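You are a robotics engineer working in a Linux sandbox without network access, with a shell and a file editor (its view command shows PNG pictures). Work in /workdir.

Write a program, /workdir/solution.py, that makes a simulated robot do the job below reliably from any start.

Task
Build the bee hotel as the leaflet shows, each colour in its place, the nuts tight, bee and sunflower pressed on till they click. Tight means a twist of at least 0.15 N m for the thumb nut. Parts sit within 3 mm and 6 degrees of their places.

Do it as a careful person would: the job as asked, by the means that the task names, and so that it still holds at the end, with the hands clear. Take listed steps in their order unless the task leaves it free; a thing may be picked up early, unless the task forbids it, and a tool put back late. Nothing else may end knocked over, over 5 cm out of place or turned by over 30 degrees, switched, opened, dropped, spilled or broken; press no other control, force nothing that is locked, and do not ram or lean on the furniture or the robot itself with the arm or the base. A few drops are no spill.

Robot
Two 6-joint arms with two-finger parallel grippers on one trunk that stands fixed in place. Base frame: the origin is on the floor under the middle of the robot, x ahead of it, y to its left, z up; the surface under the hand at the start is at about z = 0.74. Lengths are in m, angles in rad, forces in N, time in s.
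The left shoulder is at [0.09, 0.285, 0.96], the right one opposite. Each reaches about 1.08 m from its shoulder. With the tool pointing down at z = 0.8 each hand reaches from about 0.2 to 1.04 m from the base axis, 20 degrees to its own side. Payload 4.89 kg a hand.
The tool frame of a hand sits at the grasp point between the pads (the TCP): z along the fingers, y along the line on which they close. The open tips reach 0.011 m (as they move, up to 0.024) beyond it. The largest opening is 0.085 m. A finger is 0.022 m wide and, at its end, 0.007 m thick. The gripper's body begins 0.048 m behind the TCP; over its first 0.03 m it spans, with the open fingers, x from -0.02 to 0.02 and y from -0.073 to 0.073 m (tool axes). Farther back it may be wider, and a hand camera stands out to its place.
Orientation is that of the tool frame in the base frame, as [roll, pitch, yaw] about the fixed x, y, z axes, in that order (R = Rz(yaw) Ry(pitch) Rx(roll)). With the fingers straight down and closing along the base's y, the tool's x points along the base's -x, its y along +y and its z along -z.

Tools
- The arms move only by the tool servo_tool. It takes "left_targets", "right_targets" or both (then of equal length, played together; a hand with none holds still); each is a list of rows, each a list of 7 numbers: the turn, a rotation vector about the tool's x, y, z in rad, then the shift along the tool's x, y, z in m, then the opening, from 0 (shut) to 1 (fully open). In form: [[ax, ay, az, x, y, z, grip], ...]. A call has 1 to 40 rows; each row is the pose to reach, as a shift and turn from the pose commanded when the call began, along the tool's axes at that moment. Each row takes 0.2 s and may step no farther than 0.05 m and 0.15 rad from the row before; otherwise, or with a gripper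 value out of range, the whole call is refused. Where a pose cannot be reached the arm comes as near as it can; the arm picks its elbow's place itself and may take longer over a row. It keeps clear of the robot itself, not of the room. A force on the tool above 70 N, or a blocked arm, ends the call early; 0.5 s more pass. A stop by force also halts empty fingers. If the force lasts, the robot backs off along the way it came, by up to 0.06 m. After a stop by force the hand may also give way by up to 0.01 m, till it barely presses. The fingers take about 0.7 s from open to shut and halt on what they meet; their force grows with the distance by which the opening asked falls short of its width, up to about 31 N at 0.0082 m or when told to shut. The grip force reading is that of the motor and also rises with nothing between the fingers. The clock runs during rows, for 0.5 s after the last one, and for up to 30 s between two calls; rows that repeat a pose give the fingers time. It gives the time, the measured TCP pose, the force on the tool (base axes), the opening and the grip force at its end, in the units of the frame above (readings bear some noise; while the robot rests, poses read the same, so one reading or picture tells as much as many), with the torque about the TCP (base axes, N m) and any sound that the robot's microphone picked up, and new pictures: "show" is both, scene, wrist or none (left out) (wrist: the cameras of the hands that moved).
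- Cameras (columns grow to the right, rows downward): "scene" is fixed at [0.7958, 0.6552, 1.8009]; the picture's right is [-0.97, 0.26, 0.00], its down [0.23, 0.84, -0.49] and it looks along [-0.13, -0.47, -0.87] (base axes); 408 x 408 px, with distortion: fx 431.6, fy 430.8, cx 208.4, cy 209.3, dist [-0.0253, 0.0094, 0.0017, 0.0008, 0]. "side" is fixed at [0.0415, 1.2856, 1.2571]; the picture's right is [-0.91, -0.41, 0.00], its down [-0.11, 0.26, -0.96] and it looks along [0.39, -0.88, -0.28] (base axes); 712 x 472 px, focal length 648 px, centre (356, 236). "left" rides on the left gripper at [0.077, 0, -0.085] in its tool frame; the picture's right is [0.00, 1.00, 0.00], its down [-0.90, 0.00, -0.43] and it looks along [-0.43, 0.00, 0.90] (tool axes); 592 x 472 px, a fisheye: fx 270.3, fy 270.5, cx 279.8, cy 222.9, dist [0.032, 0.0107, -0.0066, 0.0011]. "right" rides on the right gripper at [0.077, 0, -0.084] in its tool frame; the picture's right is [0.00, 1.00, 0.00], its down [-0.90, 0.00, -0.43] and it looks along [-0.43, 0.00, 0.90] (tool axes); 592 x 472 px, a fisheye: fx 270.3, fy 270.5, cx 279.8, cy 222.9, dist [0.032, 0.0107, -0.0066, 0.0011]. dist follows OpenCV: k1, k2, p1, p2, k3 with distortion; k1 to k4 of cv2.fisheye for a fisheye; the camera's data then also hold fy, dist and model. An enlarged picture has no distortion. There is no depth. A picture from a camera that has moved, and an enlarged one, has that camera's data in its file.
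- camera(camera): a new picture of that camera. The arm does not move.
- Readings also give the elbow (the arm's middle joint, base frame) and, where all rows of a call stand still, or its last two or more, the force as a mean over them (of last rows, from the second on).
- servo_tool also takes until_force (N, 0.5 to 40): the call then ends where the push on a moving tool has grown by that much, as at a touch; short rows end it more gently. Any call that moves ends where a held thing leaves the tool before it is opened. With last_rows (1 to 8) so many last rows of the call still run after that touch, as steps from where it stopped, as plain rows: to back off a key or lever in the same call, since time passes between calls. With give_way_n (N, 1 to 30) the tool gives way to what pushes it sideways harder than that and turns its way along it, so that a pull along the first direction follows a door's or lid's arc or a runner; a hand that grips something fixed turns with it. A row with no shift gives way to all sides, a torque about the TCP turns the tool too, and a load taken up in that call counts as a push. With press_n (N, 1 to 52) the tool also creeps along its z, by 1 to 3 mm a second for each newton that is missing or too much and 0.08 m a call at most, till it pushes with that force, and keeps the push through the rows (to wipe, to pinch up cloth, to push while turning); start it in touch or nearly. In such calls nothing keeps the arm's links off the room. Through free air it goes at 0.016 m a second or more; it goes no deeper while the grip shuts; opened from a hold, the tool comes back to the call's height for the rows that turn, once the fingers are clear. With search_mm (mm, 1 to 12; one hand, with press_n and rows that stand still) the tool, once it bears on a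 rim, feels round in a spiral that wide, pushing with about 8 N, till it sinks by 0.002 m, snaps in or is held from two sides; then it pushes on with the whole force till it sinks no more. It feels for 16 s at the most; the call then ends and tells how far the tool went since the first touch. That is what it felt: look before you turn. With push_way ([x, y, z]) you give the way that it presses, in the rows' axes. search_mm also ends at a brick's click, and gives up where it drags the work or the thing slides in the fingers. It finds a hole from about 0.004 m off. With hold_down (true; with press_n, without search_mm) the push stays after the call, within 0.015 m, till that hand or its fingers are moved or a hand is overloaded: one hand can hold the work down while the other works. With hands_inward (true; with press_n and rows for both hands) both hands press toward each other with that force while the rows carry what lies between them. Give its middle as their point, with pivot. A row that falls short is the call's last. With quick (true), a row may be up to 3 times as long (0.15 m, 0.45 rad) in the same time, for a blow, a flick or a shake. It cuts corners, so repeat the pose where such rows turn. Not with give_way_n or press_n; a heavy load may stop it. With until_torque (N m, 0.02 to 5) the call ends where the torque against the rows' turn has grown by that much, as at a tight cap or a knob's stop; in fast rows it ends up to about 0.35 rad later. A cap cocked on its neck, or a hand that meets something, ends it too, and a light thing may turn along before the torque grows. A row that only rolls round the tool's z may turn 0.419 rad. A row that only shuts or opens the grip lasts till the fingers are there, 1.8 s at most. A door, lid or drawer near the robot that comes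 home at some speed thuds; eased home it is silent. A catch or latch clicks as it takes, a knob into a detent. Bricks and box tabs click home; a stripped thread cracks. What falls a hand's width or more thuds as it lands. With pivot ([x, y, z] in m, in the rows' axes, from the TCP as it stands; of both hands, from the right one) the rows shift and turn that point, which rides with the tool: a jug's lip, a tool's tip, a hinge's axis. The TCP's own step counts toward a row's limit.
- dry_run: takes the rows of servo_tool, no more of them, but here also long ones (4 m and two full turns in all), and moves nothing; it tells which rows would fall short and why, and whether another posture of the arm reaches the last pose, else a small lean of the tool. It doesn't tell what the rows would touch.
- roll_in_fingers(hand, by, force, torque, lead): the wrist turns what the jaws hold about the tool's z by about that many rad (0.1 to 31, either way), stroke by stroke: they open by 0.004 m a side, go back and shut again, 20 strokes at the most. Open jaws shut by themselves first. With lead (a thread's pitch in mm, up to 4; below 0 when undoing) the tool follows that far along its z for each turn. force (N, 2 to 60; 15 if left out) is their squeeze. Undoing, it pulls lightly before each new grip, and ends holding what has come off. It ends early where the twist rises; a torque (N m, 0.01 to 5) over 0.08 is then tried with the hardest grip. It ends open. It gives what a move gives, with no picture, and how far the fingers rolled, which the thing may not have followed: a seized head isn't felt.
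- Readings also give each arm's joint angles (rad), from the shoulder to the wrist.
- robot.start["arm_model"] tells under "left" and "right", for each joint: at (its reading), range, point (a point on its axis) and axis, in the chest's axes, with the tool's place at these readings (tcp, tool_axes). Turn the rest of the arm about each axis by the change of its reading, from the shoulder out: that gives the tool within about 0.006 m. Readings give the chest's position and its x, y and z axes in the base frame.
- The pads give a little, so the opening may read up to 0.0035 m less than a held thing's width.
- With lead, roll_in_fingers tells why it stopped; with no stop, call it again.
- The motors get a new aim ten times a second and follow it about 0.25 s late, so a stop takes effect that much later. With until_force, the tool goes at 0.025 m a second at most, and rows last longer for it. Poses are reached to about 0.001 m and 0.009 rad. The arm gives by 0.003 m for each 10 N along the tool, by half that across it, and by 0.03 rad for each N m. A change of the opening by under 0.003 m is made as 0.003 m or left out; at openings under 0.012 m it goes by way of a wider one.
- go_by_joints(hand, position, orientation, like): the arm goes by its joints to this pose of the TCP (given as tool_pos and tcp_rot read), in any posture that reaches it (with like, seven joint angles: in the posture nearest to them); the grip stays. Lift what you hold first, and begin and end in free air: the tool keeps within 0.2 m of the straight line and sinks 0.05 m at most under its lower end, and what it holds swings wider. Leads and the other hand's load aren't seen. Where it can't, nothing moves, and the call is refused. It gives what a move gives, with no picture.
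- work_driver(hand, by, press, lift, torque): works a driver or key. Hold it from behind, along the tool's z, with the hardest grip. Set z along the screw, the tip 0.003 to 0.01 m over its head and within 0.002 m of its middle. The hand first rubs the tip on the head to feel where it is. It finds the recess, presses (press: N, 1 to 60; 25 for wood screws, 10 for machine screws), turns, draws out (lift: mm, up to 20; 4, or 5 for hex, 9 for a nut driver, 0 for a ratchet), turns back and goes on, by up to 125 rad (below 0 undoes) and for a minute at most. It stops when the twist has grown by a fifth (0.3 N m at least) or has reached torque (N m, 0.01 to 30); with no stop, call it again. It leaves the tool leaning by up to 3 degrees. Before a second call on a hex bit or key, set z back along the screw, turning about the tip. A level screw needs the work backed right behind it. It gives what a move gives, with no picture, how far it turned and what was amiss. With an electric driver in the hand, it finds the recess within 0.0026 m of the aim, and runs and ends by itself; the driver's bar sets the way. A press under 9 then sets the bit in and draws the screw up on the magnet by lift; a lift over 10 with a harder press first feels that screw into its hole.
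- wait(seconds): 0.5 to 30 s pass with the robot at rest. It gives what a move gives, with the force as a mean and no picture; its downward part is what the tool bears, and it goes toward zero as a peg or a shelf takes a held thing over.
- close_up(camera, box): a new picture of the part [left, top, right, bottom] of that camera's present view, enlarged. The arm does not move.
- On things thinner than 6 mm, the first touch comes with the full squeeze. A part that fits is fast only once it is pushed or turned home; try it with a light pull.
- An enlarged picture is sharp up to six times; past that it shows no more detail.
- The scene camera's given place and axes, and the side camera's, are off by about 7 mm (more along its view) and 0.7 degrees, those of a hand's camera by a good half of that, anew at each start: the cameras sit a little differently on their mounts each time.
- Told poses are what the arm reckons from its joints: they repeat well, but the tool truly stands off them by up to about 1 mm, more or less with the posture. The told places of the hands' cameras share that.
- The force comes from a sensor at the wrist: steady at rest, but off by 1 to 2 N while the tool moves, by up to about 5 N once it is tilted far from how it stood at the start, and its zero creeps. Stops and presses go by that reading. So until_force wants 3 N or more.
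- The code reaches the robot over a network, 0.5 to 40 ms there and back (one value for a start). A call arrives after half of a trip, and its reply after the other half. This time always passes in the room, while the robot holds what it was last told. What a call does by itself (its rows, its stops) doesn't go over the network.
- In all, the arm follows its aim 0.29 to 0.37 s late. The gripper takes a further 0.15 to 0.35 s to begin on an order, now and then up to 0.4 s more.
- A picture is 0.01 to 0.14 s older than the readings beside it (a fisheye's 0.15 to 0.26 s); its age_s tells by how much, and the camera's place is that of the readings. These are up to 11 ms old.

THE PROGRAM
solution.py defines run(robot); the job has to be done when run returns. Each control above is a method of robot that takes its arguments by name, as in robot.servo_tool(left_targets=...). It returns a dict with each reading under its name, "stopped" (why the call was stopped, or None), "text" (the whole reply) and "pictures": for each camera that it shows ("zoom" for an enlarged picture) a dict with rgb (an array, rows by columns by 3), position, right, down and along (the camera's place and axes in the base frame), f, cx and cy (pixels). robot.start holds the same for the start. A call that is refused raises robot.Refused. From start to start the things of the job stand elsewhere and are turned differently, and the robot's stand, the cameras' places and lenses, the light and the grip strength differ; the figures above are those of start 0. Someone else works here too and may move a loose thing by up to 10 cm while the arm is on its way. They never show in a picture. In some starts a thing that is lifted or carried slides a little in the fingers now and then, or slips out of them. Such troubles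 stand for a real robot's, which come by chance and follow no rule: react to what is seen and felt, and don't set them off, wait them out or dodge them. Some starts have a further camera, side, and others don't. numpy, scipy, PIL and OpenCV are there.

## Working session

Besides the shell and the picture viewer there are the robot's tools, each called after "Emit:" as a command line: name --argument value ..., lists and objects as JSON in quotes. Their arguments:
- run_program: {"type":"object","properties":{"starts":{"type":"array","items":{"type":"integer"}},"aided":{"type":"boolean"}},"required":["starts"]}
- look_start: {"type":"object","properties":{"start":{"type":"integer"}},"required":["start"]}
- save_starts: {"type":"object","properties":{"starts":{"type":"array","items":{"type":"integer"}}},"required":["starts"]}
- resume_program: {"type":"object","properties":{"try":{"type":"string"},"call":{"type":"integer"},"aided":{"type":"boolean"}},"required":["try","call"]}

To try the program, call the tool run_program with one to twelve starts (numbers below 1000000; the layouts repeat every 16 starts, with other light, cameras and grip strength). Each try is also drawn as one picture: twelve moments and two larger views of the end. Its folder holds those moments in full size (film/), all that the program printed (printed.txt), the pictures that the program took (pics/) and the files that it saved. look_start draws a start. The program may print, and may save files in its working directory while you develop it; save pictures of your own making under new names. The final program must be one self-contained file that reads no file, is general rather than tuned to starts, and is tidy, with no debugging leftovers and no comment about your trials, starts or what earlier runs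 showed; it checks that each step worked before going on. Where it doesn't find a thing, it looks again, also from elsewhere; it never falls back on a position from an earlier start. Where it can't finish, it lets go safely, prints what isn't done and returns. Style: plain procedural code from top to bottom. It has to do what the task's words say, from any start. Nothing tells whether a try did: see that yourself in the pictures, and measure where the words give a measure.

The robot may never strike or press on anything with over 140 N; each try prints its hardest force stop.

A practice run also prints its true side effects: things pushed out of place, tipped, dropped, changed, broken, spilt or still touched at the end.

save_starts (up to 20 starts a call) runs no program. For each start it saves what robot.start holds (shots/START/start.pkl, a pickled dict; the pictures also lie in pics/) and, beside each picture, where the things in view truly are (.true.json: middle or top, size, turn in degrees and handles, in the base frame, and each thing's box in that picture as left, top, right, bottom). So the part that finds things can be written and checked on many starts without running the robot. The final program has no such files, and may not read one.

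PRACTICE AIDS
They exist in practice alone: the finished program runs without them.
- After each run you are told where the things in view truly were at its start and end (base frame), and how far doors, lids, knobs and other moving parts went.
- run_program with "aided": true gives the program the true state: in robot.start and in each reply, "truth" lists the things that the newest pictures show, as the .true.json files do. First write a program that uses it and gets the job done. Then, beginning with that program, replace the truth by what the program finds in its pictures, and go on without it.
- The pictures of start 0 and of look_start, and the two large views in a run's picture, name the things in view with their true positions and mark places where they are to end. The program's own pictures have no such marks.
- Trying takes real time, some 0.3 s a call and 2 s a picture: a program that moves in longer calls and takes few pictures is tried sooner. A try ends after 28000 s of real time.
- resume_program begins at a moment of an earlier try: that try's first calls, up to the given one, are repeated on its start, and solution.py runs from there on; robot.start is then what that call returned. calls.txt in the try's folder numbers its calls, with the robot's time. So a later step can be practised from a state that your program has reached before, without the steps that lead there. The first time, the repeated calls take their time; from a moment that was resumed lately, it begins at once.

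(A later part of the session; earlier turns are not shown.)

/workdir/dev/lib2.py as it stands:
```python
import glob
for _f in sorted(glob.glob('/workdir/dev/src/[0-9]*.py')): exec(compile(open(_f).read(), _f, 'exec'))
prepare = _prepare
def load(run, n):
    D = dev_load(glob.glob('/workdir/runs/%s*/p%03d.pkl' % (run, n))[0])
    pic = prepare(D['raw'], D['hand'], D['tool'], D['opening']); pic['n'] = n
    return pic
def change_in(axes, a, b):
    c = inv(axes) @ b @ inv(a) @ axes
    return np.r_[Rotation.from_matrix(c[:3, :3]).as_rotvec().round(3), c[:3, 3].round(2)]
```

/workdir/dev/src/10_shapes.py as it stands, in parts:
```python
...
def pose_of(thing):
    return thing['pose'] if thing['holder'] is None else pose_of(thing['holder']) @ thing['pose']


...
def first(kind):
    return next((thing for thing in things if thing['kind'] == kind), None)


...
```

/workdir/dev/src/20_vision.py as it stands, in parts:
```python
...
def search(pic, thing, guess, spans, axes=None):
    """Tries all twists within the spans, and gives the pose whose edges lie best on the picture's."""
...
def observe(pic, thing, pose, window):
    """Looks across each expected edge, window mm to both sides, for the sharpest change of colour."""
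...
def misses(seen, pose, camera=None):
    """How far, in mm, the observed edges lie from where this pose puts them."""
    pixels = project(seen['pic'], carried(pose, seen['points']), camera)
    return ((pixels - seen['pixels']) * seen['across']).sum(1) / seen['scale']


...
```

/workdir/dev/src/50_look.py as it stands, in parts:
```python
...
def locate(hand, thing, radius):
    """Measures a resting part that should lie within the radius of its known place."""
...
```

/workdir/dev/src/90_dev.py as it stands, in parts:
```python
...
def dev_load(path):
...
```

Emit:
run_program --starts '[54,55,56,57,58,59,60,61]'

```text
start 54: the program ran to its end; ended at 1172 s after 527 calls; force stops 0; side effects: none; picture: runs/027_start54/film.png
truly, at the start (base frame, m): hexagon back board middle [0.733, -0.133, 0.785], turned -88.0 degrees; brown bamboo cane middle [0.933, 0.114, 0.767], turned -89.0 degrees; beige bamboo cane middle [0.738, 0.402, 0.767], turned -152.0 degrees; green bamboo cane middle [0.568, 0.251, 0.767], turned -5.0 degrees; beige bamboo cane middle [0.84, 0.117, 0.767], turned 14.0 degrees; green bamboo cane middle [0.536, -0.008, 0.767], turned -124.0 degrees; beige bamboo cane middle [0.734, 0.265, 0.767], turned 36.0 degrees; green bamboo cane middle [0.609, 0.052, 0.767], turned -36.0 degrees; yellow wall slat middle [0.667, 0.096, 0.781], turned -93.0 degrees; yellow wall slat middle [0.709, 0.093, 0.781], turned -93.0 degrees; yellow wall slat middle [0.751, 0.091, 0.781], turned -93.0 degrees; white wall slat middle [0.629, -0.366, 0.781], turned -88.0 degrees; white wall slat middle [0.671, -0.364, 0.781], turned -88.0 degrees; white wall slat middle [0.713, -0.363, 0.781], turned -88.0 degrees; hexagon rim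 middle [0.586, -0.575, 0.747], turned -36.0 degrees; thumb nut middle [0.492, 0.123, 0.747], turned -100.0 degrees
truly, at the end (base frame, m): hexagon back board middle [0.733, -0.133, 0.785], turned -88.0 degrees; brown bamboo cane middle [0.72, -0.133, 0.783], turned -117.0 degrees; beige bamboo cane middle [0.745, -0.118, 0.783], turned 44.0 degrees; green bamboo cane middle [0.719, -0.104, 0.783], turned -90.0 degrees; beige bamboo cane middle [0.694, -0.12, 0.783], turned -62.0 degrees; green bamboo cane middle [0.746, -0.147, 0.783], turned -36.0 degrees; beige bamboo cane middle [0.721, -0.163, 0.783], turned 128.0 degrees; green bamboo cane middle [0.695, -0.15, 0.783], turned -3.0 degrees; yellow wall slat middle [0.723, -0.199, 0.779], turned 2.0 degrees; yellow wall slat middle [0.775, -0.098, 0.779], turned 122.0 degrees; yellow wall slat middle [0.662, -0.103, 0.779], turned -117.0 degrees; white wall slat middle [0.778, -0.163, 0.779], turned 62.0 degrees; white wall slat middle [0.716, -0.068, 0.779], turned -177.0 degrees; white wall slat middle [0.665, -0.168, 0.779], turned -57.0 degrees; hexagon rim middle [0.72, -0.133, 0.819], turned -88.0 degrees; thumb nut middle [0.781, -0.131, 0.828], turned -56.0 degrees

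start 55: the program ran to its end; ended at 1238 s after 548 calls; force stops 0; side effects: none; picture: runs/027_start55/film.png
truly, at the start (base frame, m): hexagon back board middle [0.831, -0.141, 0.785], turned -90.0 degrees; brown bamboo cane middle [0.598, -0.057, 0.767], turned 79.0 degrees; beige bamboo cane middle [0.748, 0.143, 0.767], turned 174.0 degrees; green bamboo cane middle [0.596, -0.001, 0.767], turned -168.0 degrees; beige bamboo cane middle [0.872, 0.15, 0.767], turned 82.0 degrees; green bamboo cane middle [0.879, 0.051, 0.767], turned -121.0 degrees; beige bamboo cane middle [0.655, 0.287, 0.767], turned 119.0 degrees; green bamboo cane middle [0.596, 0.275, 0.767], turned 53.0 degrees; yellow wall slat middle [0.736, 0.019, 0.781], turned -77.0 degrees; yellow wall slat middle [0.777, 0.028, 0.781], turned -77.0 degrees; yellow wall slat middle [0.818, 0.038, 0.781], turned -77.0 degrees; white wall slat middle [0.827, -0.345, 0.781], turned -82.0 degrees; white wall slat middle [0.868, -0.339, 0.781], turned -82.0 degrees; white wall slat middle [0.91, -0.333, 0.781], turned -82.0 degrees; hexagon rim middle [0.707, -0.52, 0.747], turned 79.0 degrees; thumb nut middle [0.918, 0.101, 0.747], turned 175.0 degrees
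truly, at the end (base frame, m): hexagon back board middle [0.833, -0.141, 0.785], turned -91.0 degrees; brown bamboo cane middle [0.82, -0.14, 0.783], turned -12.0 degrees; beige bamboo cane middle [0.845, -0.126, 0.783], turned 113.0 degrees; green bamboo cane middle [0.821, -0.11, 0.783], turned 101.0 degrees; beige bamboo cane middle [0.795, -0.125, 0.783], turned 24.0 degrees; green bamboo cane middle [0.795, -0.154, 0.783], turned -116.0 degrees; beige bamboo cane middle [0.82, -0.169, 0.783], turned 163.0 degrees; green bamboo cane middle [0.845, -0.155, 0.783], turned 103.0 degrees; yellow wall slat middle [0.818, -0.206, 0.779], turned -2.0 degrees; yellow wall slat middle [0.878, -0.109, 0.779], turned 119.0 degrees; yellow wall slat middle [0.764, -0.106, 0.779], turned -122.0 degrees; white wall slat middle [0.877, -0.174, 0.779], turned 58.0 degrees; white wall slat middle [0.822, -0.075, 0.779], turned 178.0 degrees; white wall slat middle [0.763, -0.171, 0.779], turned -61.0 degrees; hexagon rim middle [0.82, -0.14, 0.819], turned -91.0 degrees; thumb nut middle [0.788, -0.193, 0.828], turned 145.0 degrees

start 56: the program ran to its end; ended at 1294 s after 570 calls; force stops 0; side effects: none; picture: runs/027_start56/film.png
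truly, at the start (base frame, m): hexagon back board middle [0.782, -0.069, 0.785], turned -93.0 degrees; brown bamboo cane middle [0.818, 0.228, 0.767], turned 136.0 degrees; beige bamboo cane middle [0.986, 0.187, 0.767], turned 103.0 degrees; green bamboo cane middle [0.786, 0.408, 0.767], turned -122.0 degrees; beige bamboo cane middle [0.735, 0.506, 0.767], turned 73.0 degrees; green bamboo cane middle [0.767, 0.333, 0.767], turned -144.0 degrees; beige bamboo cane middle [0.572, 0.252, 0.767], turned -16.0 degrees; green bamboo cane middle [0.77, 0.253, 0.767], turned 69.0 degrees; yellow wall slat middle [0.674, 0.168, 0.781], turned -93.0 degrees; yellow wall slat middle [0.716, 0.165, 0.781], turned -93.0 degrees; yellow wall slat middle [0.758, 0.163, 0.781], turned -93.0 degrees; white wall slat middle [0.569, -0.226, 0.781], turned -92.0 degrees; white wall slat middle [0.611, -0.227, 0.781], turned -92.0 degrees; white wall slat middle [0.653, -0.228, 0.781], turned -92.0 degrees; hexagon rim middle [0.616, -0.423, 0.747], turned -59.0 degrees; thumb nut middle [0.536, 0.087, 0.747], turned -79.0 degrees
truly, at the end (base frame, m): hexagon back board middle [0.784, -0.069, 0.785], turned -93.0 degrees; brown bamboo cane middle [0.772, -0.069, 0.783], turned 133.0 degrees; beige bamboo cane middle [0.747, -0.052, 0.783], turned 98.0 degrees; green bamboo cane middle [0.746, -0.081, 0.783], turned -123.0 degrees; beige bamboo cane middle [0.797, -0.055, 0.783], turned -85.0 degrees; green bamboo cane middle [0.796, -0.084, 0.783], turned -91.0 degrees; beige bamboo cane middle [0.77, -0.098, 0.783], turned 26.0 degrees; green bamboo cane middle [0.773, -0.039, 0.783], turned -74.0 degrees; yellow wall slat middle [0.768, -0.133, 0.779], turned -3.0 degrees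; yellow wall slat middle [0.83, -0.039, 0.779], turned 117.0 degrees; yellow wall slat middle [0.717, -0.032, 0.779], turned -123.0 degrees; white wall slat middle [0.827, -0.104, 0.779], turned 57.0 degrees; white wall slat middle [0.775, -0.003, 0.779], turned 177.0 degrees; white wall slat middle [0.713, -0.098, 0.779], turned -64.0 degrees; hexagon rim middle [0.772, -0.069, 0.819], turned -93.0 degrees; thumb nut middle [0.744, -0.013, 0.828], turned -151.0 degrees

start 57: the program ran to its end; ended at 1191 s after 515 calls; force stops 0; side effects: none; picture: runs/027_start57/film.png
truly, at the start (base frame, m): hexagon back board middle [0.725, -0.151, 0.785], turned 115.0 degrees; brown bamboo cane middle [0.454, 0.02, 0.767], turned 77.0 degrees; beige bamboo cane middle [0.726, 0.371, 0.767], turned 167.0 degrees; green bamboo cane middle [0.517, 0.185, 0.767], turned -157.0 degrees; beige bamboo cane middle [0.969, 0.187, 0.767], turned -165.0 degrees; green bamboo cane middle [0.424, 0.231, 0.767], turned 158.0 degrees; beige bamboo cane middle [0.775, 0.396, 0.767], turned -152.0 degrees; green bamboo cane middle [0.53, 0.123, 0.767], turned -119.0 degrees; yellow wall slat middle [0.602, 0.065, 0.781], turned -76.0 degrees; yellow wall slat middle [0.642, 0.075, 0.781], turned -76.0 degrees; yellow wall slat middle [0.683, 0.086, 0.781], turned -76.0 degrees; white wall slat middle [0.577, -0.342, 0.781], turned -97.0 degrees; white wall slat middle [0.618, -0.347, 0.781], turned -97.0 degrees; white wall slat middle [0.66, -0.352, 0.781], turned -97.0 degrees; hexagon rim middle [0.624, -0.54, 0.747], turned -123.0 degrees; thumb nut middle [0.536, -0.162, 0.747], turned 149.0 degrees
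truly, at the end (base frame, m): hexagon back board middle [0.726, -0.151, 0.785], turned 115.0 degrees; brown bamboo cane middle [0.737, -0.146, 0.783], turned 72.0 degrees; beige bamboo cane middle [0.725, -0.119, 0.783], turned 74.0 degrees; green bamboo cane middle [0.75, -0.172, 0.783], turned -172.0 degrees; beige bamboo cane middle [0.766, -0.148, 0.783], turned -153.0 degrees; green bamboo cane middle [0.708, -0.143, 0.783], turned 100.0 degrees; beige bamboo cane middle [0.72, -0.169, 0.783], turned -111.0 degrees; green bamboo cane middle [0.753, -0.122, 0.783], turned 168.0 degrees; yellow wall slat middle [0.709, -0.086, 0.779], turned -155.0 degrees; yellow wall slat middle [0.7, -0.199, 0.779], turned -34.0 degrees; yellow wall slat middle [0.803, -0.15, 0.779], turned 85.0 degrees; white wall slat middle [0.672, -0.14, 0.779], turned -95.0 degrees; white wall slat middle [0.766, -0.204, 0.779], turned 26.0 degrees; white wall slat middle [0.775, -0.092, 0.779], turned 146.0 degrees; hexagon rim middle [0.738, -0.145, 0.819], turned 115.0 degrees; thumb nut middle [0.682, -0.172, 0.828], turned 141.0 degrees

start 58: the program ran to its end; ended at 1359 s after 596 calls; force stops 0; side effects: none; picture: runs/027_start58/film.png
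truly, at the start (base frame, m): hexagon back board middle [0.751, -0.045, 0.785], turned -90.0 degrees; brown bamboo cane middle [0.85, 0.327, 0.767], turned 92.0 degrees; beige bamboo cane middle [0.732, 0.152, 0.767], turned 3.0 degrees; green bamboo cane middle [0.694, 0.309, 0.767], turned 45.0 degrees; beige bamboo cane middle [0.78, 0.36, 0.767], turned -81.0 degrees; green bamboo cane middle [0.792, 0.158, 0.767], turned -179.0 degrees; beige bamboo cane middle [0.833, 0.148, 0.767], turned 83.0 degrees; green bamboo cane middle [0.839, 0.442, 0.767], turned 167.0 degrees; yellow wall slat middle [0.562, 0.143, 0.781], turned -82.0 degrees; yellow wall slat middle [0.603, 0.148, 0.781], turned -82.0 degrees; yellow wall slat middle [0.645, 0.154, 0.781], turned -82.0 degrees; white wall slat middle [0.667, -0.223, 0.781], turned -107.0 degrees; white wall slat middle [0.707, -0.235, 0.781], turned -107.0 degrees; white wall slat middle [0.747, -0.247, 0.781], turned -107.0 degrees; hexagon rim middle [0.74, -0.449, 0.747], turned -86.0 degrees; thumb nut middle [0.896, -0.077, 0.747], turned -146.0 degrees
truly, at the end (base frame, m): hexagon back board middle [0.749, -0.043, 0.785], turned -90.0 degrees; brown bamboo cane middle [0.735, -0.043, 0.783], turned 93.0 degrees; beige bamboo cane middle [0.736, -0.071, 0.783], turned 93.0 degrees; green bamboo cane middle [0.761, -0.056, 0.783], turned 105.0 degrees; beige bamboo cane middle [0.76, -0.028, 0.783], turned 137.0 degrees; green bamboo cane middle [0.735, -0.013, 0.783], turned 119.0 degrees; beige bamboo cane middle [0.71, -0.029, 0.783], turned 70.0 degrees; green bamboo cane middle [0.711, -0.058, 0.783], turned -157.0 degrees; yellow wall slat middle [0.737, -0.108, 0.779], turned 1.0 degrees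; yellow wall slat middle [0.792, -0.009, 0.779], turned 121.0 degrees; yellow wall slat middle [0.679, -0.011, 0.779], turned -119.0 degrees; white wall slat middle [0.793, -0.074, 0.779], turned 61.0 degrees; white wall slat middle [0.734, 0.023, 0.779], turned -179.0 degrees; white wall slat middle [0.679, -0.076, 0.779], turned -59.0 degrees; hexagon rim middle [0.736, -0.042, 0.819], turned -89.0 degrees; thumb nut middle [0.704, 0.01, 0.828], turned 178.0 degrees

start 59: the program ran to its end; ended at 1651 s after 709 calls; force stops 0; side effects: none; picture: runs/027_start59/film.png
truly, at the start (base frame, m): hexagon back board middle [0.734, -0.152, 0.785], turned 75.0 degrees; brown bamboo cane middle [0.687, 0.011, 0.767], turned 9.0 degrees; beige bamboo cane middle [0.831, 0.285, 0.767], turned 86.0 degrees; green bamboo cane middle [0.955, 0.062, 0.767], turned 29.0 degrees; beige bamboo cane middle [0.752, 0.275, 0.767], turned -94.0 degrees; green bamboo cane middle [1.05, 0.102, 0.767], turned -149.0 degrees; beige bamboo cane middle [0.57, 0.125, 0.767], turned -129.0 degrees; green bamboo cane middle [0.609, 0.228, 0.767], turned -15.0 degrees; yellow wall slat middle [0.759, 0.068, 0.781], turned -89.0 degrees; yellow wall slat middle [0.801, 0.069, 0.781], turned -89.0 degrees; yellow wall slat middle [0.843, 0.07, 0.781], turned -89.0 degrees; white wall slat middle [0.74, -0.329, 0.781], turned -90.0 degrees; white wall slat middle [0.782, -0.329, 0.781], turned -90.0 degrees; white wall slat middle [0.824, -0.329, 0.781], turned -90.0 degrees; hexagon rim middle [0.928, -0.527, 0.747], turned -26.0 degrees; thumb nut middle [0.892, -0.316, 0.747], turned 179.0 degrees
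truly, at the end (base frame, m): hexagon back board middle [0.735, -0.153, 0.785], turned 74.0 degrees; brown bamboo cane middle [0.747, -0.156, 0.783], turned -37.0 degrees; beige bamboo cane middle [0.767, -0.177, 0.783], turned 40.0 degrees; green bamboo cane middle [0.74, -0.184, 0.783], turned 62.0 degrees; beige bamboo cane middle [0.719, -0.164, 0.783], turned -96.0 degrees; green bamboo cane middle [0.776, -0.149, 0.783], turned 103.0 degrees; beige bamboo cane middle [0.756, -0.128, 0.783], turned 95.0 degrees; green bamboo cane middle [0.728, -0.135, 0.783], turned -160.0 degrees; yellow wall slat middle [0.766, -0.093, 0.779], turned 164.0 degrees; yellow wall slat middle [0.684, -0.173, 0.779], turned -76.0 degrees; yellow wall slat middle [0.793, -0.203, 0.779], turned 44.0 degrees; white wall slat middle [0.702, -0.109, 0.779], turned -136.0 degrees; white wall slat middle [0.73, -0.22, 0.779], turned -16.0 degrees; white wall slat middle [0.811, -0.141, 0.779], turned 104.0 degrees; hexagon rim middle [0.748, -0.156, 0.819], turned 74.0 degrees; thumb nut middle [0.688, -0.14, 0.828], turned 128.0 degrees

start 60: the program ran to its end; ended at 1573 s after 643 calls; force stops 0; side effects: none; picture: runs/027_start60/film.png
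truly, at the start (base frame, m): hexagon back board middle [0.746, -0.093, 0.785], turned -15.0 degrees; brown bamboo cane middle [0.885, 0.055, 0.767], turned 81.0 degrees; beige bamboo cane middle [0.701, 0.298, 0.767], turned -173.0 degrees; green bamboo cane middle [0.485, 0.005, 0.767], turned 87.0 degrees; beige bamboo cane middle [0.755, 0.272, 0.767], turned -114.0 degrees; green bamboo cane middle [0.571, 0.165, 0.767], turned 41.0 degrees; beige bamboo cane middle [0.66, 0.252, 0.767], turned -34.0 degrees; green bamboo cane middle [0.655, 0.335, 0.767], turned -53.0 degrees; yellow wall slat middle [0.739, 0.155, 0.781], turned -101.0 degrees; yellow wall slat middle [0.781, 0.147, 0.781], turned -101.0 degrees; yellow wall slat middle [0.822, 0.138, 0.781], turned -101.0 degrees; white wall slat middle [0.647, -0.304, 0.781], turned -103.0 degrees; white wall slat middle [0.688, -0.313, 0.781], turned -103.0 degrees; white wall slat middle [0.729, -0.323, 0.781], turned -103.0 degrees; hexagon rim middle [0.831, -0.564, 0.747], turned -177.0 degrees; thumb nut middle [0.908, 0.251, 0.747], turned -167.0 degrees
truly, at the end (base frame, m): hexagon back board middle [0.746, -0.093, 0.785], turned -15.0 degrees; brown bamboo cane middle [0.743, -0.105, 0.783], turned 63.0 degrees; beige bamboo cane middle [0.735, -0.077, 0.783], turned 141.0 degrees; green bamboo cane middle [0.763, -0.084, 0.783], turned -14.0 degrees; beige bamboo cane middle [0.722, -0.126, 0.783], turned -9.0 degrees; green bamboo cane middle [0.714, -0.098, 0.783], turned -7.0 degrees; beige bamboo cane middle [0.771, -0.112, 0.783], turned -93.0 degrees; green bamboo cane middle [0.75, -0.132, 0.783], turned 9.0 degrees; yellow wall slat middle [0.806, -0.122, 0.779], turned 75.0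 degrees; yellow wall slat middle [0.726, -0.042, 0.779], turned -165.0 degrees; yellow wall slat middle [0.697, -0.151, 0.779], turned -45.0 degrees; white wall slat middle [0.789, -0.059, 0.779], turned 135.0 degrees; white wall slat middle [0.68, -0.088, 0.779], turned -105.0 degrees; white wall slat middle [0.761, -0.168, 0.779], turned 15.0 degrees; hexagon rim middle [0.831, -0.564, 0.747], turned -177.0 degrees; thumb nut middle [0.908, 0.251, 0.747], turned -167.0 degrees

start 61: the program ran to its end; ended at 1913 s after 814 calls; force stops 0; side effects: none; picture: runs/027_start61/film.png
truly, at the start (base frame, m): hexagon back board middle [0.843, -0.085, 0.785], turned 87.0 degrees; brown bamboo cane middle [0.817, 0.354, 0.767], turned -74.0 degrees; beige bamboo cane middle [0.613, -0.065, 0.767], turned -128.0 degrees; green bamboo cane middle [0.894, 0.202, 0.767], turned 44.0 degrees; beige bamboo cane middle [0.607, 0.166, 0.767], turned -20.0 degrees; green bamboo cane middle [0.722, 0.414, 0.767], turned -15.0 degrees; beige bamboo cane middle [0.85, 0.438, 0.767], turned -94.0 degrees; green bamboo cane middle [0.883, 0.311, 0.767], turned 69.0 degrees; yellow wall slat middle [0.713, 0.081, 0.781], turned -61.0 degrees; yellow wall slat middle [0.75, 0.102, 0.781], turned -61.0 degrees; yellow wall slat middle [0.786, 0.122, 0.781], turned -61.0 degrees; white wall slat middle [0.7, -0.242, 0.781], turned -110.0 degrees; white wall slat middle [0.74, -0.256, 0.781], turned -110.0 degrees; white wall slat middle [0.779, -0.27, 0.781], turned -110.0 degrees; hexagon rim middle [0.668, -0.481, 0.747], turned 30.0 degrees; thumb nut middle [1.003, 0.239, 0.747], turned -173.0 degrees
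truly, at the end (base frame, m): hexagon back board middle [0.781, -0.077, 0.785], turned 85.0 degrees; brown bamboo cane middle [0.794, -0.079, 0.783], turned -64.0 degrees; beige bamboo cane middle [0.768, -0.09, 0.783], turned -118.0 degrees; green bamboo cane middle [0.82, -0.066, 0.783], turned -15.0 degrees; beige bamboo cane middle [0.796, -0.049, 0.783], turned -130.0 degrees; green bamboo cane middle [0.77, -0.062, 0.783], turned -72.0 degrees; beige bamboo cane middle [0.817, -0.095, 0.783], turned -129.0 degrees; green bamboo cane middle [0.792, -0.107, 0.783], turned 89.0 degrees; yellow wall slat middle [0.799, -0.013, 0.779], turned 175.0 degrees; yellow wall slat middle [0.735, -0.107, 0.779], turned -65.0 degrees; yellow wall slat middle [0.848, -0.116, 0.779], turned 55.0 degrees; white wall slat middle [0.74, -0.041, 0.779], turned -125.0 degrees; white wall slat middle [0.789, -0.144, 0.779], turned -5.0 degrees; white wall slat middle [0.853, -0.051, 0.779], turned 115.0 degrees; hexagon rim middle [0.793, -0.078, 0.819], turned 85.0 degrees; thumb nut middle [0.82, -0.134, 0.828], turned -143.0 degrees
```

```bash
cd /workdir/runs; for s in 54 55 56 57 58 59 60 61; do echo == $s; grep -E "^(Trouble|Stopped|pinch|drag|hand over|set down|draw|  examine|The )" 027_start$s/log.txt | cut -c1-150 | uniq -c | head -40; done
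```

```text
== 54
      1 The bee hotel is built.
== 55
      2 set down nut [613. 150. 739.]
      1 The bee hotel is built.
== 56
      1 Trouble: the sunflower is not where it was.
      1   examine sunflower share 0.92 hits 414 middle [ 770.1 -347.2    7.2] lean 0.00 up in part [ 0. -0.  1.] (x147 call 535)
      1 The bee hotel is built.
== 57
      1 The bee hotel is built.
== 58
      2 set down nut [ 538. -150.  739.]
      1 Trouble: the bee is not where it was.
      1   examine bee share 0.94 hits 374 middle [541.7   9.9   6.9] lean 0.01 up in part [-0.    0.01  1.  ] (x156 call 577)
      1 The bee hotel is built.
== 59
      1 Trouble: the right hand was held up on its way: stopped in row 14 (right hand): the held thing left the tool; the commanded pose is now the measured o
      1   examine green cane share 0.98 hits 518 middle [670.2  35.5  27. ] lean 0.00 up in part [-0.  0.  1.] (x066 call 166)
      1 set down green cane [627. 125. 739.]
      1 Trouble: the right hand was held up on its way: stopped in row 19 (right hand): the held thing left the tool; the commanded pose is now the measured o
      1   examine rim share 0.76 hits 1237 middle [ 753.9 -169.7   90.2] lean 0.16 up in part [-0.14  0.07  0.99] (x136 call 374)
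      1 pinch rim right 32.0 cost 3.0 tilt 0.16 after 0.00
      1 set down rim [580. 150. 741.]
      1   examine rim share 0.71 hits 1166 middle [579.6 149.1   7.4] lean 0.00 up in part [0. 0. 1.] (x143 call 399)
      2 set down nut [628. 150. 740.]
      1 The bee hotel is built.
== 60
      1 Trouble: the rim is not where it was.
      1   examine rim share 0.58 hits 948 middle [ 831.  -563.     7.7] lean 0.00 up in part [0. 0. 1.] (x110 call 297)
      1 Trouble: the rim is not where it was.
      1   examine rim share 0.58 hits 958 middle [ 830.9 -562.8    7.6] lean 0.00 up in part [0. 0. 1.] (x129 call 339)
      1 Trouble: the rim is not where it was.
      1   examine rim share 0.55 hits 904 middle [ 831.  -562.9    7.7] lean 0.00 up in part [-0. -0.  1.] (x148 call 381)
      1 Trouble: the rim is not where it was.
      1   examine rim share 0.57 hits 937 middle [ 830.8 -563.     7.6] lean 0.00 up in part [0. 0. 1.] (x167 call 424)
      1 Trouble: the rim is not where it was.
      1   examine rim share 0.58 hits 952 middle [ 830.8 -562.9    7.7] lean 0.00 up in part [0. 0. 1.] (x186 call 466)
      1 Trouble: the rim is not where it was.
      1   examine rim share 0.56 hits 924 middle [ 830.9 -562.8    7.8] lean 0.01 up in part [ 0.   -0.01  1.  ] (x205 call 508)
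      1 Trouble: the rim is not where it was.
      1   examine rim share 0.57 hits 929 middle [ 830.9 -563.     7.6] lean 0.00 up in part [-0.  0.  1.] (x224 call 550)
      1 Trouble: the rim is not where it was.
      1   examine rim share 0.60 hits 986 middle [ 830.8 -562.8    7.6] lean 0.00 up in part [-0.  0.  1.] (x243 call 592)
      1 Trouble: the rim is not where it was.
      1   examine rim share 0.57 hits 936 middle [ 831.  -563.     7.6] lean 0.00 up in part [ 0. -0.  1.] (x262 call 635)
      1 Trouble: the rim is not where it was.
      1 Stopped, as the rim is not where it was. Not done: rim, nut, nut, nut, sunflower, bee
== 61
      1 draw board [-64.  11.]
      1 set down yellow slat [565. 175. 741.]
      1 set down nut [588. 175. 741.]
      1 Trouble: the right hand was held up on its way: stopped in row 4 (right hand): the held thing left the tool; the commanded pose is now the measured on
      1   examine nut share 0.70 hits 306 middle [607.8 142.8   4.8] lean 3.13 up in part [ 0.01 -0.   -1.  ] (x143 call 451)
      1 pinch nut left 25.8 cost 56.5 tilt 0.77 after 2.36
      1 set down nut [581. 177. 754.]
      1   examine nut share 0.58 hits 248 middle [590.7 169.1  13.3] lean 2.09 up in part [ 0.82 -0.28 -0.5 ] (x150 call 475)
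      1 pinch nut left 25.8 cost 22.8 tilt 0.78 after 1.31
      1 set down nut [585. 176. 746.]
      1   examine: nothing
      1 Trouble: the nut is not where it was left.
      1   examine nut share 0.50 hits 222 middle [592.3 173.4   5.8] lean 3.02 up in part [-0.07 -0.1  -0.99] (x174 call 536)
      1   examine nut share 0.32 hits 145 middle [604.1 184.   18.2] lean 1.21 up in part [0.44 0.82 0.36] (x179 call 548)
      1   examine nut share 0.24 hits 123 middle [586.8 181.9  24.9] lean 1.59 up in part [ 0.24 -0.97 -0.02] (x184 call 560)
      1 set down nut [588. 175. 741.]
      1 Trouble: something lies on the spot that was free.
      1   examine nut share 0.93 hits 327 middle [590.8 172.8   5. ] lean 0.02 up in part [ 0.   -0.01  1.  ] (x204 call 609)
      1 set down nut [588.  25. 741.]
      1 Trouble: the nut has to be taken anew.
      1 The bee hotel is built.
```

```bash
cd /workdir/runs; grep -E "locate rim|find rim|pick rim" -A1 027_start60/log.txt | head -30 | cut -c1-170; for s in 54 55 56 57 58 59 61; do grep -E "locate rim" 027_start$s/log.txt | cut -c1-150; done; grep -h "locate rim" 024*/log.txt 026*/log.txt | cut -c1-100; python3 - <<'E'
import cv2, numpy as np, glob, re
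L=open('/workdir/runs/027_start60/log.txt').read().split('\n')
i=[k for k,l in enumerate(L) if 'locate rim' in l][0]
n=re.search(r'v(\d+)',L[i+1]).group(1)
a=cv2.imread('/workdir/runs/027_start60/v%s.jpg'%n); b=cv2.imread('/workdir/runs/027_start60/x110.jpg')
a=cv2.resize(a,(800,800)); b=cv2.resize(b,(1600,320))
c=cv2.resize(cv2.imread('/workdir/runs/027_start60/v%s.jpg'%re.search(r'v(\d+)',L[[k for k,l in enumerate(L) if 'locate rim' in l][-1]+1]).group(1)),(800,800))
cv2.imwrite('/tmp/a.jpg', np.vstack([np.hstack([a,c]),b]))
E
```

```text
  find rim 0.79 [ 828. -562.] 0.0
  find yellow rack 0.66 [779. 147.] -100.0
--
pick rim right 0.0 2.6 True [ 828. -562.]
  shares [0.64 0.64]  locate rim score 0.80 share 0.64 hits 177 [ 2.42 -1.47  0.31] -177.2
      (v092 call 257)
pick rim right 0.0 2.7 True [ 830. -563.]
  shares [0.46 0.44]  locate rim score 0.82 share 0.46 hits 129 [0.35 0.53 0.23] -0.0
      (v093 call 259)
--
pick rim right 0.0 2.6 True [ 831. -563.]
  shares [0.59 0.59]  locate rim score 0.80 share 0.59 hits 166 [-0.64 -0.4  -0.11] 179.9
      (v111 call 299)
pick rim right 0.0 2.7 True [ 830. -563.]
  shares [0.43 0.43]  locate rim score 0.82 share 0.43 hits 122 [0.27 0.45 0.42] 0.0
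      (v112 call 301)
--
pick rim right 0.0 2.6 True [ 831. -563.]
  shares [0.56 0.56]  locate rim score 0.80 share 0.56 hits 156 [-0.22 -0.53  0.26] 179.9
      (v130 call 341)
pick rim right 0.0 2.7 True [ 831. -563.]
  shares [0.49 0.49]  locate rim score 0.82 share 0.49 hits 140 [-0.14  0.31  0.02] 0.0
      (v131 call 343)
--
pick rim right 0.0 2.6 True [ 831. -563.]
  shares [0.57 0.55]  locate rim score 0.82 share 0.57 hits 165 [-0.85 -0.17  0.21] -60.1
      (v149 call 384)
pick rim right 0.0 2.7 True [ 830. -563.]
  shares [0.44 0.45]  locate rim score 0.82 share 0.45 hits 126 [0.5  0.21 0.17] 0.0
      (v150 call 386)
  shares [0.77 0.79]  locate rim score 0.81 share 0.79 hits 218 [-0.12 -3.1   0.92] -59.9
  shares [0.9 0.9]  locate rim score 0.81 share 0.90 hits 259 [ 0.01  0.48 -0.05] -0.0
  shares [0.88 0.88]  locate rim score 0.67 share 0.88 hits 224 [-0.24 -0.03  0.08] 0.0
  shares [0.82 0.83]  locate rim score 0.81 share 0.83 hits 228 [ 2.9  -1.67  0.36] 60.6
  shares [0.84 0.84]  locate rim score 0.82 share 0.84 hits 241 [-0.26  0.15 -0.13] -0.0
  shares [0.87 0.87]  locate rim score 0.69 share 0.87 hits 229 [-0.04  0.14 -0.28] 0.0
  shares [0.63 0.63]  locate rim score 0.80 share 0.63 hits 173 [0.11 0.38 0.02] -59.0
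  shares [0.63 0.64]  locate rim score 0.80 share 0.64 hits 176 [ 0.01 -0.05  0.25] 0.0
  shares [0.73 0.73]  locate rim score 0.67 share 0.73 hits 172 [-0.03  0.3   0.02] -0.0
  shares [0.86 0.86]  locate rim score 0.80 share 0.86 hits 246 [ 0.67 -1.73  0.61] -122.9
  shares [0.87 0.87]  locate rim score 0.80 share 0.87 hits 251 [ 0.38 -0.26  0.24] -0.0
  shares [0.88 0.87]  locate rim score 0.66 share 0.88 hits 221 [-0.19 -0.06 -0.19] -0.0
  shares [0.83 0.83]  locate rim score 0.81 share 0.83 hits 241 [ 2.03 -0.68  0.15] -122.2
  shares [0.89 0.89]  locate rim score 0.81 share 0.89 hits 246 [ 0.12  0.57 -0.59] -0.0
  shares [0.88 0.88]  locate rim score 0.62 share 0.88 hits 217 [-0.02 -0.37  0.04] 0.0
  shares [0.54 0.55]  locate rim score 0.79 share 0.55 hits 148 [ 4.07  0.1  -0.  ] -61.9
  shares [0.54 0.53]  locate rim score 0.80 share 0.54 hits 146 [ 0.4  -0.04  0.21] 0.0
  shares [0.68 0.68]  locate rim score 0.66 share 0.68 hits 162 [-0.21 -0.   -0.02] -0.0
  shares [0.67 0.68]  locate rim score 0.79 share 0.68 hits 193 [ 0.57  0.55 -0.09] -60.0
  shares [0.62 0.62]  locate rim score 0.79 share 0.62 hits 178 [ 0.09 -0.43  0.07] -0.0
  shares [0.52 0.75]  locate rim score 0.64 share 0.75 hits 184 [-0.25 -0.1  -0.06] 120.0
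  shares [0.78 0.78]  locate rim score 0.80 share 0.78 hits 222 [0.09 0.49 0.37] -120.0
  shares [0.64 0.65]  locate rim score 0.79 share 0.65 hits 185 [ 0.03 -0.49 -0.24] -0.0
  shares [0.75 0.75]  locate rim score 0.65 share 0.75 hits 182 [0.07 0.25 0.13] 0.0
  shares [0.64 0.61]  locate rim score 0.80 share 0.64 hits 176 [ 2.14  0.1  -1.48] 0.3
  shares [0.5  0.63]  locate rim score 0.65 share 0.63 hits 150 [-0.01  0.11  0.03] -0.0
  shares [0.95 0.95]  locate rim score 0.80 share 0.95 hits 270 [ 2.27 -1.61  0.31] -123.4
  shares [0.91 0.91]  locate rim score 0.80 share 0.91 hits 263 [-0.25 -0.14 -0.18] -0.0
  shares [0.95 0.95]  locate rim score 0.66 share 0.95 hits 244 [0.06 0.04 0.2 ] -0.0
  shares [0.81 0.81]  locate rim score 0.80 share 0.81 hits 221 [ 1.83 -0.92 -0.04] -61.3
  shares [0.82 0.83]  locate rim score 0.80 share 0.83 hits 227 [ 0.02  0.14 -0.01] -0.0
  shares [0.79 0.79]  locate rim score 0.65 share 0.79 hits 192 [-0.13  0.01 -0.03] -0.0
  shares [0.9  0.89]  locate rim score 0.80 share 0.90 hits 246 [ 2.1  -1.55  0.61] 0.2
  shares [0.54 0.88]  locate rim score 0.64 share 0.88 hits 211 [-0.14 -0.    0.18] 0.0
  shares [0.87 0.87]  locate rim score 0.81 share 0.87 hits 250 [-0.25 -1.77  0.7 ] 2.2
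  shares [0.92 0.92]  locate rim score 0.69 share 0.92 hits 232 [-0.16 -0.27  0.04] 0.0
  shares [0.79 0.79]  locate rim score 0.79 share 0.79 hits 216 [3.34 0.8  1.01] 59.8
  shares [0.83 0.83]  locate rim score 0.80 share 0.83 hits 227 [0.27 0.66 0.2 ] 0.0
  shares [0.39 0.85]  locate rim score 0.65 share 0.85 hits 202 [-0.05  0.1   0.12] 0.0
  shares [0.79 0.79]  locate rim score 0.79 share 0.79 hits 215 [ 3.07 -1.07 -0.66] 59.8
  shares [0.84 0.84]  locate rim score 0.80 share 0.84 hits 240 [-0.08  0.98  0.26] 0.0
  shares [0.85 0.85]  locate rim score 0.65 share 0.85 hits 214 [-0.09 -0.6  -0.56] -0.4
  shares [0.96 0.96]  locate rim score 0.80 share 0.96 hits 266 [ 2.55 -0.57  0.34] -0.6
  shares [0.08 0.04]  locate rim score 0.06 share 0.08 hits 19 [-0.63 -7.88  0.34] -4.2
  shares [0.94 0.93]  locate rim score 0.81 share 0.94 hits 272 [-0.25 -0.2   0.22] 120.0
  shares [0.88 0.87]  locate rim score 0.81 share 0.88 hits 242 [ 0.05 -0.26 -0.38] -0.0
  shares [0.5  0.89]  locate rim score 0.62 share 0.89 hits 217 [-0.37  0.07  0.06] -0.0
  shares [0.07 0.07]  locate rim score 0.02 share 0.07 hits 19 [3.23 0.16 0.94] 4.3
  shares [0.9 0.9]  locate rim score 0.80 share 0.90 hits 249 [-0.   -0.47  0.05] -120.0
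  shares [0.87 0.87]  locate rim score 0.82 share 0.87 hits 239 [0.03 0.32 0.2 ] 0.0
  shares [0.93 0.93]  locate rim score 0.62 share 0.93 hits 230 [-0.25  0.2   0.11] -0.0
  shares [0.78 0.78]  locate rim score 0.79 share 0.78 hits 208 [ 3.3  -0.68 -0.21] -57.7
  shares [0.75 0.75]  locate rim score 0.80 share 0.75 hits 206 [-0.06 -0.06  0.25] -0.0
  shares [0.67 0.66]  locate rim score 0.60 share 0.67 hits 162 [ 0.15  0.23 -0.21] 0.0
  shares [0.87 0.87]  locate rim score 0.79 share 0.87 hits 239 [2.35 0.34 0.27] -177.2
  shares [0.85 0.84]  locate rim score 0.79 share 0.85 hits 234 [-0.11 -0.45  0.18] -0.0
  shares [0.52 0.84]  locate rim score 0.65 share 0.84 hits 200 [ 0.15  0.16 -0.18] -0.0
  shares [0.85 0.85]  locate rim score 0.81 share 0.85 hits 245 [ 2.71 -0.85  1.18] -0.3
  shares [0.97 0.97]  locate rim score 0.62 share 0.97 hits 254 [ 0.11 -0.18 -0.08] 0.0
  shares [0.89 0.89]  locate rim score 0.81 share 0.89 hits 244 [ 2.97 -1.84  0.5 ] 60.6
  shares [0.9 0.9]  locate rim score 0.81 share 0.90 hits 249 [ 0.02 -0.09  0.16] -0.0
  shares [0.53 0.89]  locate rim score 0.66 share 0.89 hits 213 [-0.28  0.04 -0.11] -0.0
```

View /tmp/a.jpg

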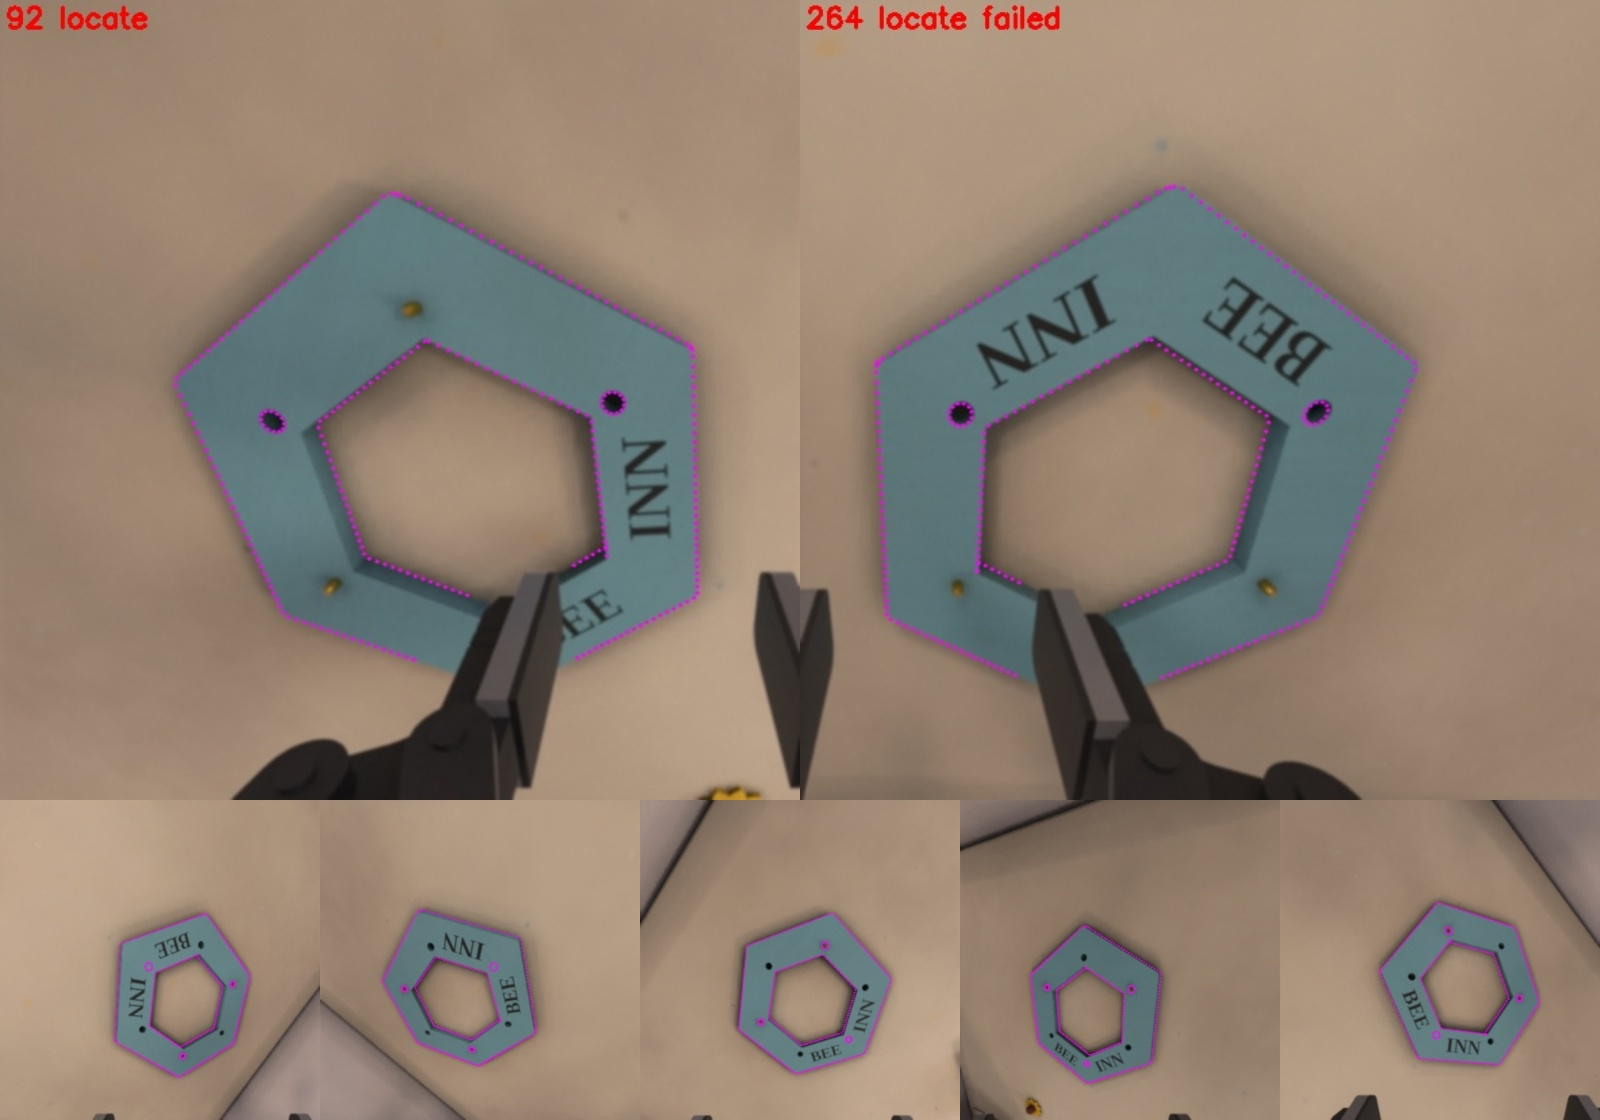

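```bash
cd /workdir/dev; grep -hE "^calibrated" ../runs/027*/log.txt ../runs/024*/log.txt; cat > /tmp/d2.py <<'E'
exec(open('/workdir/dev/lib2.py').read())
print=builtins.print; dev_show=lambda *a:None
for run_,n in (('027_start60',93),('027_start60',92),('027_start59',None),('027_start57',None)):
    if n is None:
        import re
        L=open('/workdir/runs/%s/log.txt'%run_).read().split('\n'); i=[k for k,l in enumerate(L) if 'locate rim' in l][0]; n=int(re.search(r'v(\d+)',L[i+1]).group(1))
    D=dev_load('/workdir/runs/%s/p%03d.pkl'%(run_,n)); pic=prepare(D['raw'],D['hand'],D['tool'],D['opening']); zoom=lambda *a:pic
    rim=first('rim')
    try: locate(D['hand'],rim,12)
    except Trouble as e: print(e)
    pose=pose_of(rim)
    for w in (0.5,0.8,1.2):
        o=observe(pic,rim,pose,w); m=misses(o,pose)
        print(w,'scale %.1f'%o['scale'],'expected',o['expected'],'good',len(m),'miss pct',np.percentile(abs(m),[25,50,75,90]).round(2))
    g=norm(pic['rgb'][:,1:]-pic['rgb'][:,:-1],axis=2); print('grad median',np.percentile(g,[20,50,80]), pic['rgb'].shape)
E
python3 /tmp/d2.py
```

```text
calibrated right 6 [-0.0001 -0.003   0.0005] [-0.46  0.25  3.67] [-0.    -0.001  0.038 -0.778  5.627 -1.016] 0.091
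calibrated left 6 [ 0.0005  0.0031 -0.009 ] [3.14 1.13 3.81] [-0.     0.    -0.003  1.446 -1.181 -0.605] 0.109
calibrated right 6 [-0.0047 -0.0005 -0.0016] [ 1.88 -2.71  4.46] [-0.    -0.    -0.005  0.841  0.153 -0.837] 0.089
calibrated left 6 [ 0.0015 -0.0044  0.0021] [-2.36 -0.65 -5.14] [ 0.     0.    -0.002  0.632  1.091  0.058] 0.108
calibrated right 6 [ 0.0046 -0.0048 -0.0029] [ 1.15  1.62 -5.66] [ 0.    -0.001 -0.052 -1.337 -0.875 -0.884] 0.085
calibrated left 6 [ 0.0077  0.008  -0.001 ] [ 0.11  4.33 -6.42] [-0.    -0.001  0.006 -0.498  1.416  0.114] 0.14
calibrated right 6 [ 0.0029  0.0038 -0.0058] [-2.19  0.11  1.28] [-0.001  0.001  0.021 -1.404  1.076 -0.509] 0.153
calibrated left 6 [-0.0004 -0.001  -0.0067] [-0.62 -0.37 -5.17] [ 0.     0.    -0.     1.15   0.749 -0.372] 0.13
calibrated right 6 [-0.0048  0.0063  0.0059] [ 1.55 -3.28  0.51] [-0.001  0.     0.002 -3.447 -2.706 -1.253] 0.109
calibrated left 6 [ 0.0035  0.0071 -0.0071] [-0.08 -1.99 -3.78] [-0.    -0.001  0.004 -0.348  0.669  0.553] 0.12
calibrated right 6 [-0.0023 -0.0015  0.0015] [ 1.47  3.52 -2.04] [-0.001  0.001  0.042  3.926 -4.301 -0.801] 0.1
calibrated left 6 [0.005  0.0049 0.0036] [ 0.35 -2.53 -2.62] [-0.    -0.     0.    -0.689  0.444  0.339] 0.102
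calibrated right 6 [-0.0009 -0.0025  0.0048] [-1.29 -5.68 10.05] [ 0.001  0.     0.048 -0.808 -0.775 -1.132] 0.14
calibrated left 6 [ 0.0033  0.0039 -0.0022] [  2.09  -0.02 -10.67] [ 0.    -0.    -0.001  0.298 -0.594 -0.039] 0.096
calibrated right 6 [ 0.0008 -0.0021 -0.002 ] [-2.82 -1.43 -5.05] [-0.001  0.001 -0.046  0.257  1.734 -1.057] 0.109
calibrated left 6 [ 0.0038 -0.0001 -0.0044] [ 0.95 -4.43  3.13] [-0.002  0.     0.001  0.086 -2.421  1.858] 0.349
calibrated right 6 [0.0041 0.0032 0.0033] [-0.48  1.02 -1.82] [-0.    -0.001  0.012  0.68  -1.368 -0.706] 0.112
calibrated left 6 [ 0.0019  0.0078 -0.0073] [ 0.37 -0.29 -5.87] [-0.     0.001 -0.001  0.076 -0.114 -0.3  ] 0.083
calibrated right 6 [0.0038 0.0029 0.0043] [-2.64 -0.72 -0.72] [-0.     0.    -0.053 -2.953 -1.238 -1.156] 0.103
calibrated left 6 [-0.0057 -0.0056 -0.0051] [-5.81 -3.08  6.81] [ 0.    -0.    -0.     1.763 -0.454  0.364] 0.1
calibrated right 6 [ 0.0024 -0.0007  0.0034] [ 0.4  -0.28 -3.01] [ 0.     0.    -0.047  0.761 -3.862 -0.724] 0.097
calibrated left 6 [-0.0017 -0.0027  0.0084] [-0.69  3.52  4.78] [-0.    -0.001 -0.001  0.558 -0.256 -0.692] 0.117
calibrated right 6 [ 0.0005 -0.0024 -0.0093] [ 0.88  0.43 -3.87] [ 0.001 -0.    -0.016 -0.289  1.464 -0.854] 0.137
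calibrated left 6 [-0.0033 -0.001  -0.003 ] [-0.17  1.5  -5.53] [-0.     0.    -0.003  0.099  1.197 -0.479] 0.101
calibrated right 6 [-0.007   0.0035  0.0009] [4.25 1.12 1.79] [-0.    -0.    -0.018 -7.539  8.334 -0.51 ] 0.114
calibrated left 6 [-0.0008 -0.0134  0.0106] [-3.73  3.88 -0.99] [-0.    -0.     0.001 -0.287 -1.318 -0.788] 0.122
calibrated right 6 [-0.0068  0.0037  0.0086] [1.65 4.77 5.18] [  0.     -0.001  -0.014 -11.019   8.651  -1.07 ] 0.133
calibrated left 6 [-0.003  -0.0075  0.0078] [ 0.43 -0.45  1.04] [ 0.001  0.     0.003 -1.439  1.048  1.021] 0.111
calibrated right 6 [-0.0007  0.0022  0.01  ] [ 0.11 -3.42 -3.13] [ 0.    -0.001  0.022  4.472  1.776 -0.156] 0.143
calibrated left 6 [-0.0066 -0.0042  0.0063] [ 0.76  2.33 -5.02] [ 0.001 -0.001 -0.002  0.878  0.341 -0.728] 0.166
calibrated right 6 [ 0.0039 -0.0029  0.0005] [ 0.34 -2.32  3.24] [ 0.001  0.     0.027 -0.531  1.786 -0.408] 0.107
calibrated left 6 [-0.001   0.0056  0.004 ] [-0.76 -0.88 -2.55] [ 0.    -0.     0.004  0.576 -1.096 -0.958] 0.102
  shares [0.46 0.44]  locate rim score 0.82 share 0.46 hits 129 [0.35 0.53 0.23] -0.0
the rim is not where it was
0.5 scale 2.1 expected 282 good 209 miss pct [0.18 0.36 0.6  0.76]
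0.8 scale 2.1 expected 282 good 209 miss pct [0.18 0.36 0.6  0.76]
1.2 scale 2.1 expected 282 good 255 miss pct [0.21 0.4  0.7  1.1 ]
grad median [0.28148603 0.51571289 1.06500585] (592, 592, 3)
  shares [0.64 0.64]  locate rim score 0.80 share 0.64 hits 177 [ 2.42 -1.47  0.31] -177.2
0.5 scale 2.0 expected 277 good 191 miss pct [0.03 0.07 0.12 0.18]
0.8 scale 2.0 expected 277 good 191 miss pct [0.03 0.07 0.12 0.18]
1.2 scale 2.0 expected 277 good 258 miss pct [0.04 0.08 0.14 0.27]
grad median [0.28403291 0.51675111 1.04292979] (592, 592, 3)
  shares [0.54 0.55]  locate rim score 0.79 share 0.55 hits 148 [ 4.07  0.1  -0.  ] -61.9
0.5 scale 2.1 expected 269 good 168 miss pct [0.03 0.06 0.12 0.58]
0.8 scale 2.1 expected 269 good 168 miss pct [0.03 0.06 0.12 0.58]
1.2 scale 2.1 expected 269 good 263 miss pct [0.03 0.07 0.12 0.34]
grad median [0.27914097 0.50550625 1.0018384 ] (592, 592, 3)
  shares [0.86 0.86]  locate rim score 0.80 share 0.86 hits 246 [ 0.67 -1.73  0.61] -122.9
0.5 scale 2.2 expected 286 good 262 miss pct [0.02 0.04 0.08 0.16]
0.8 scale 2.2 expected 286 good 262 miss pct [0.02 0.04 0.08 0.16]
1.2 scale 2.2 expected 286 good 284 miss pct [0.02 0.05 0.09 0.19]
grad median [0.58484821 1.06745523 1.97545557] (592, 592, 3)
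```

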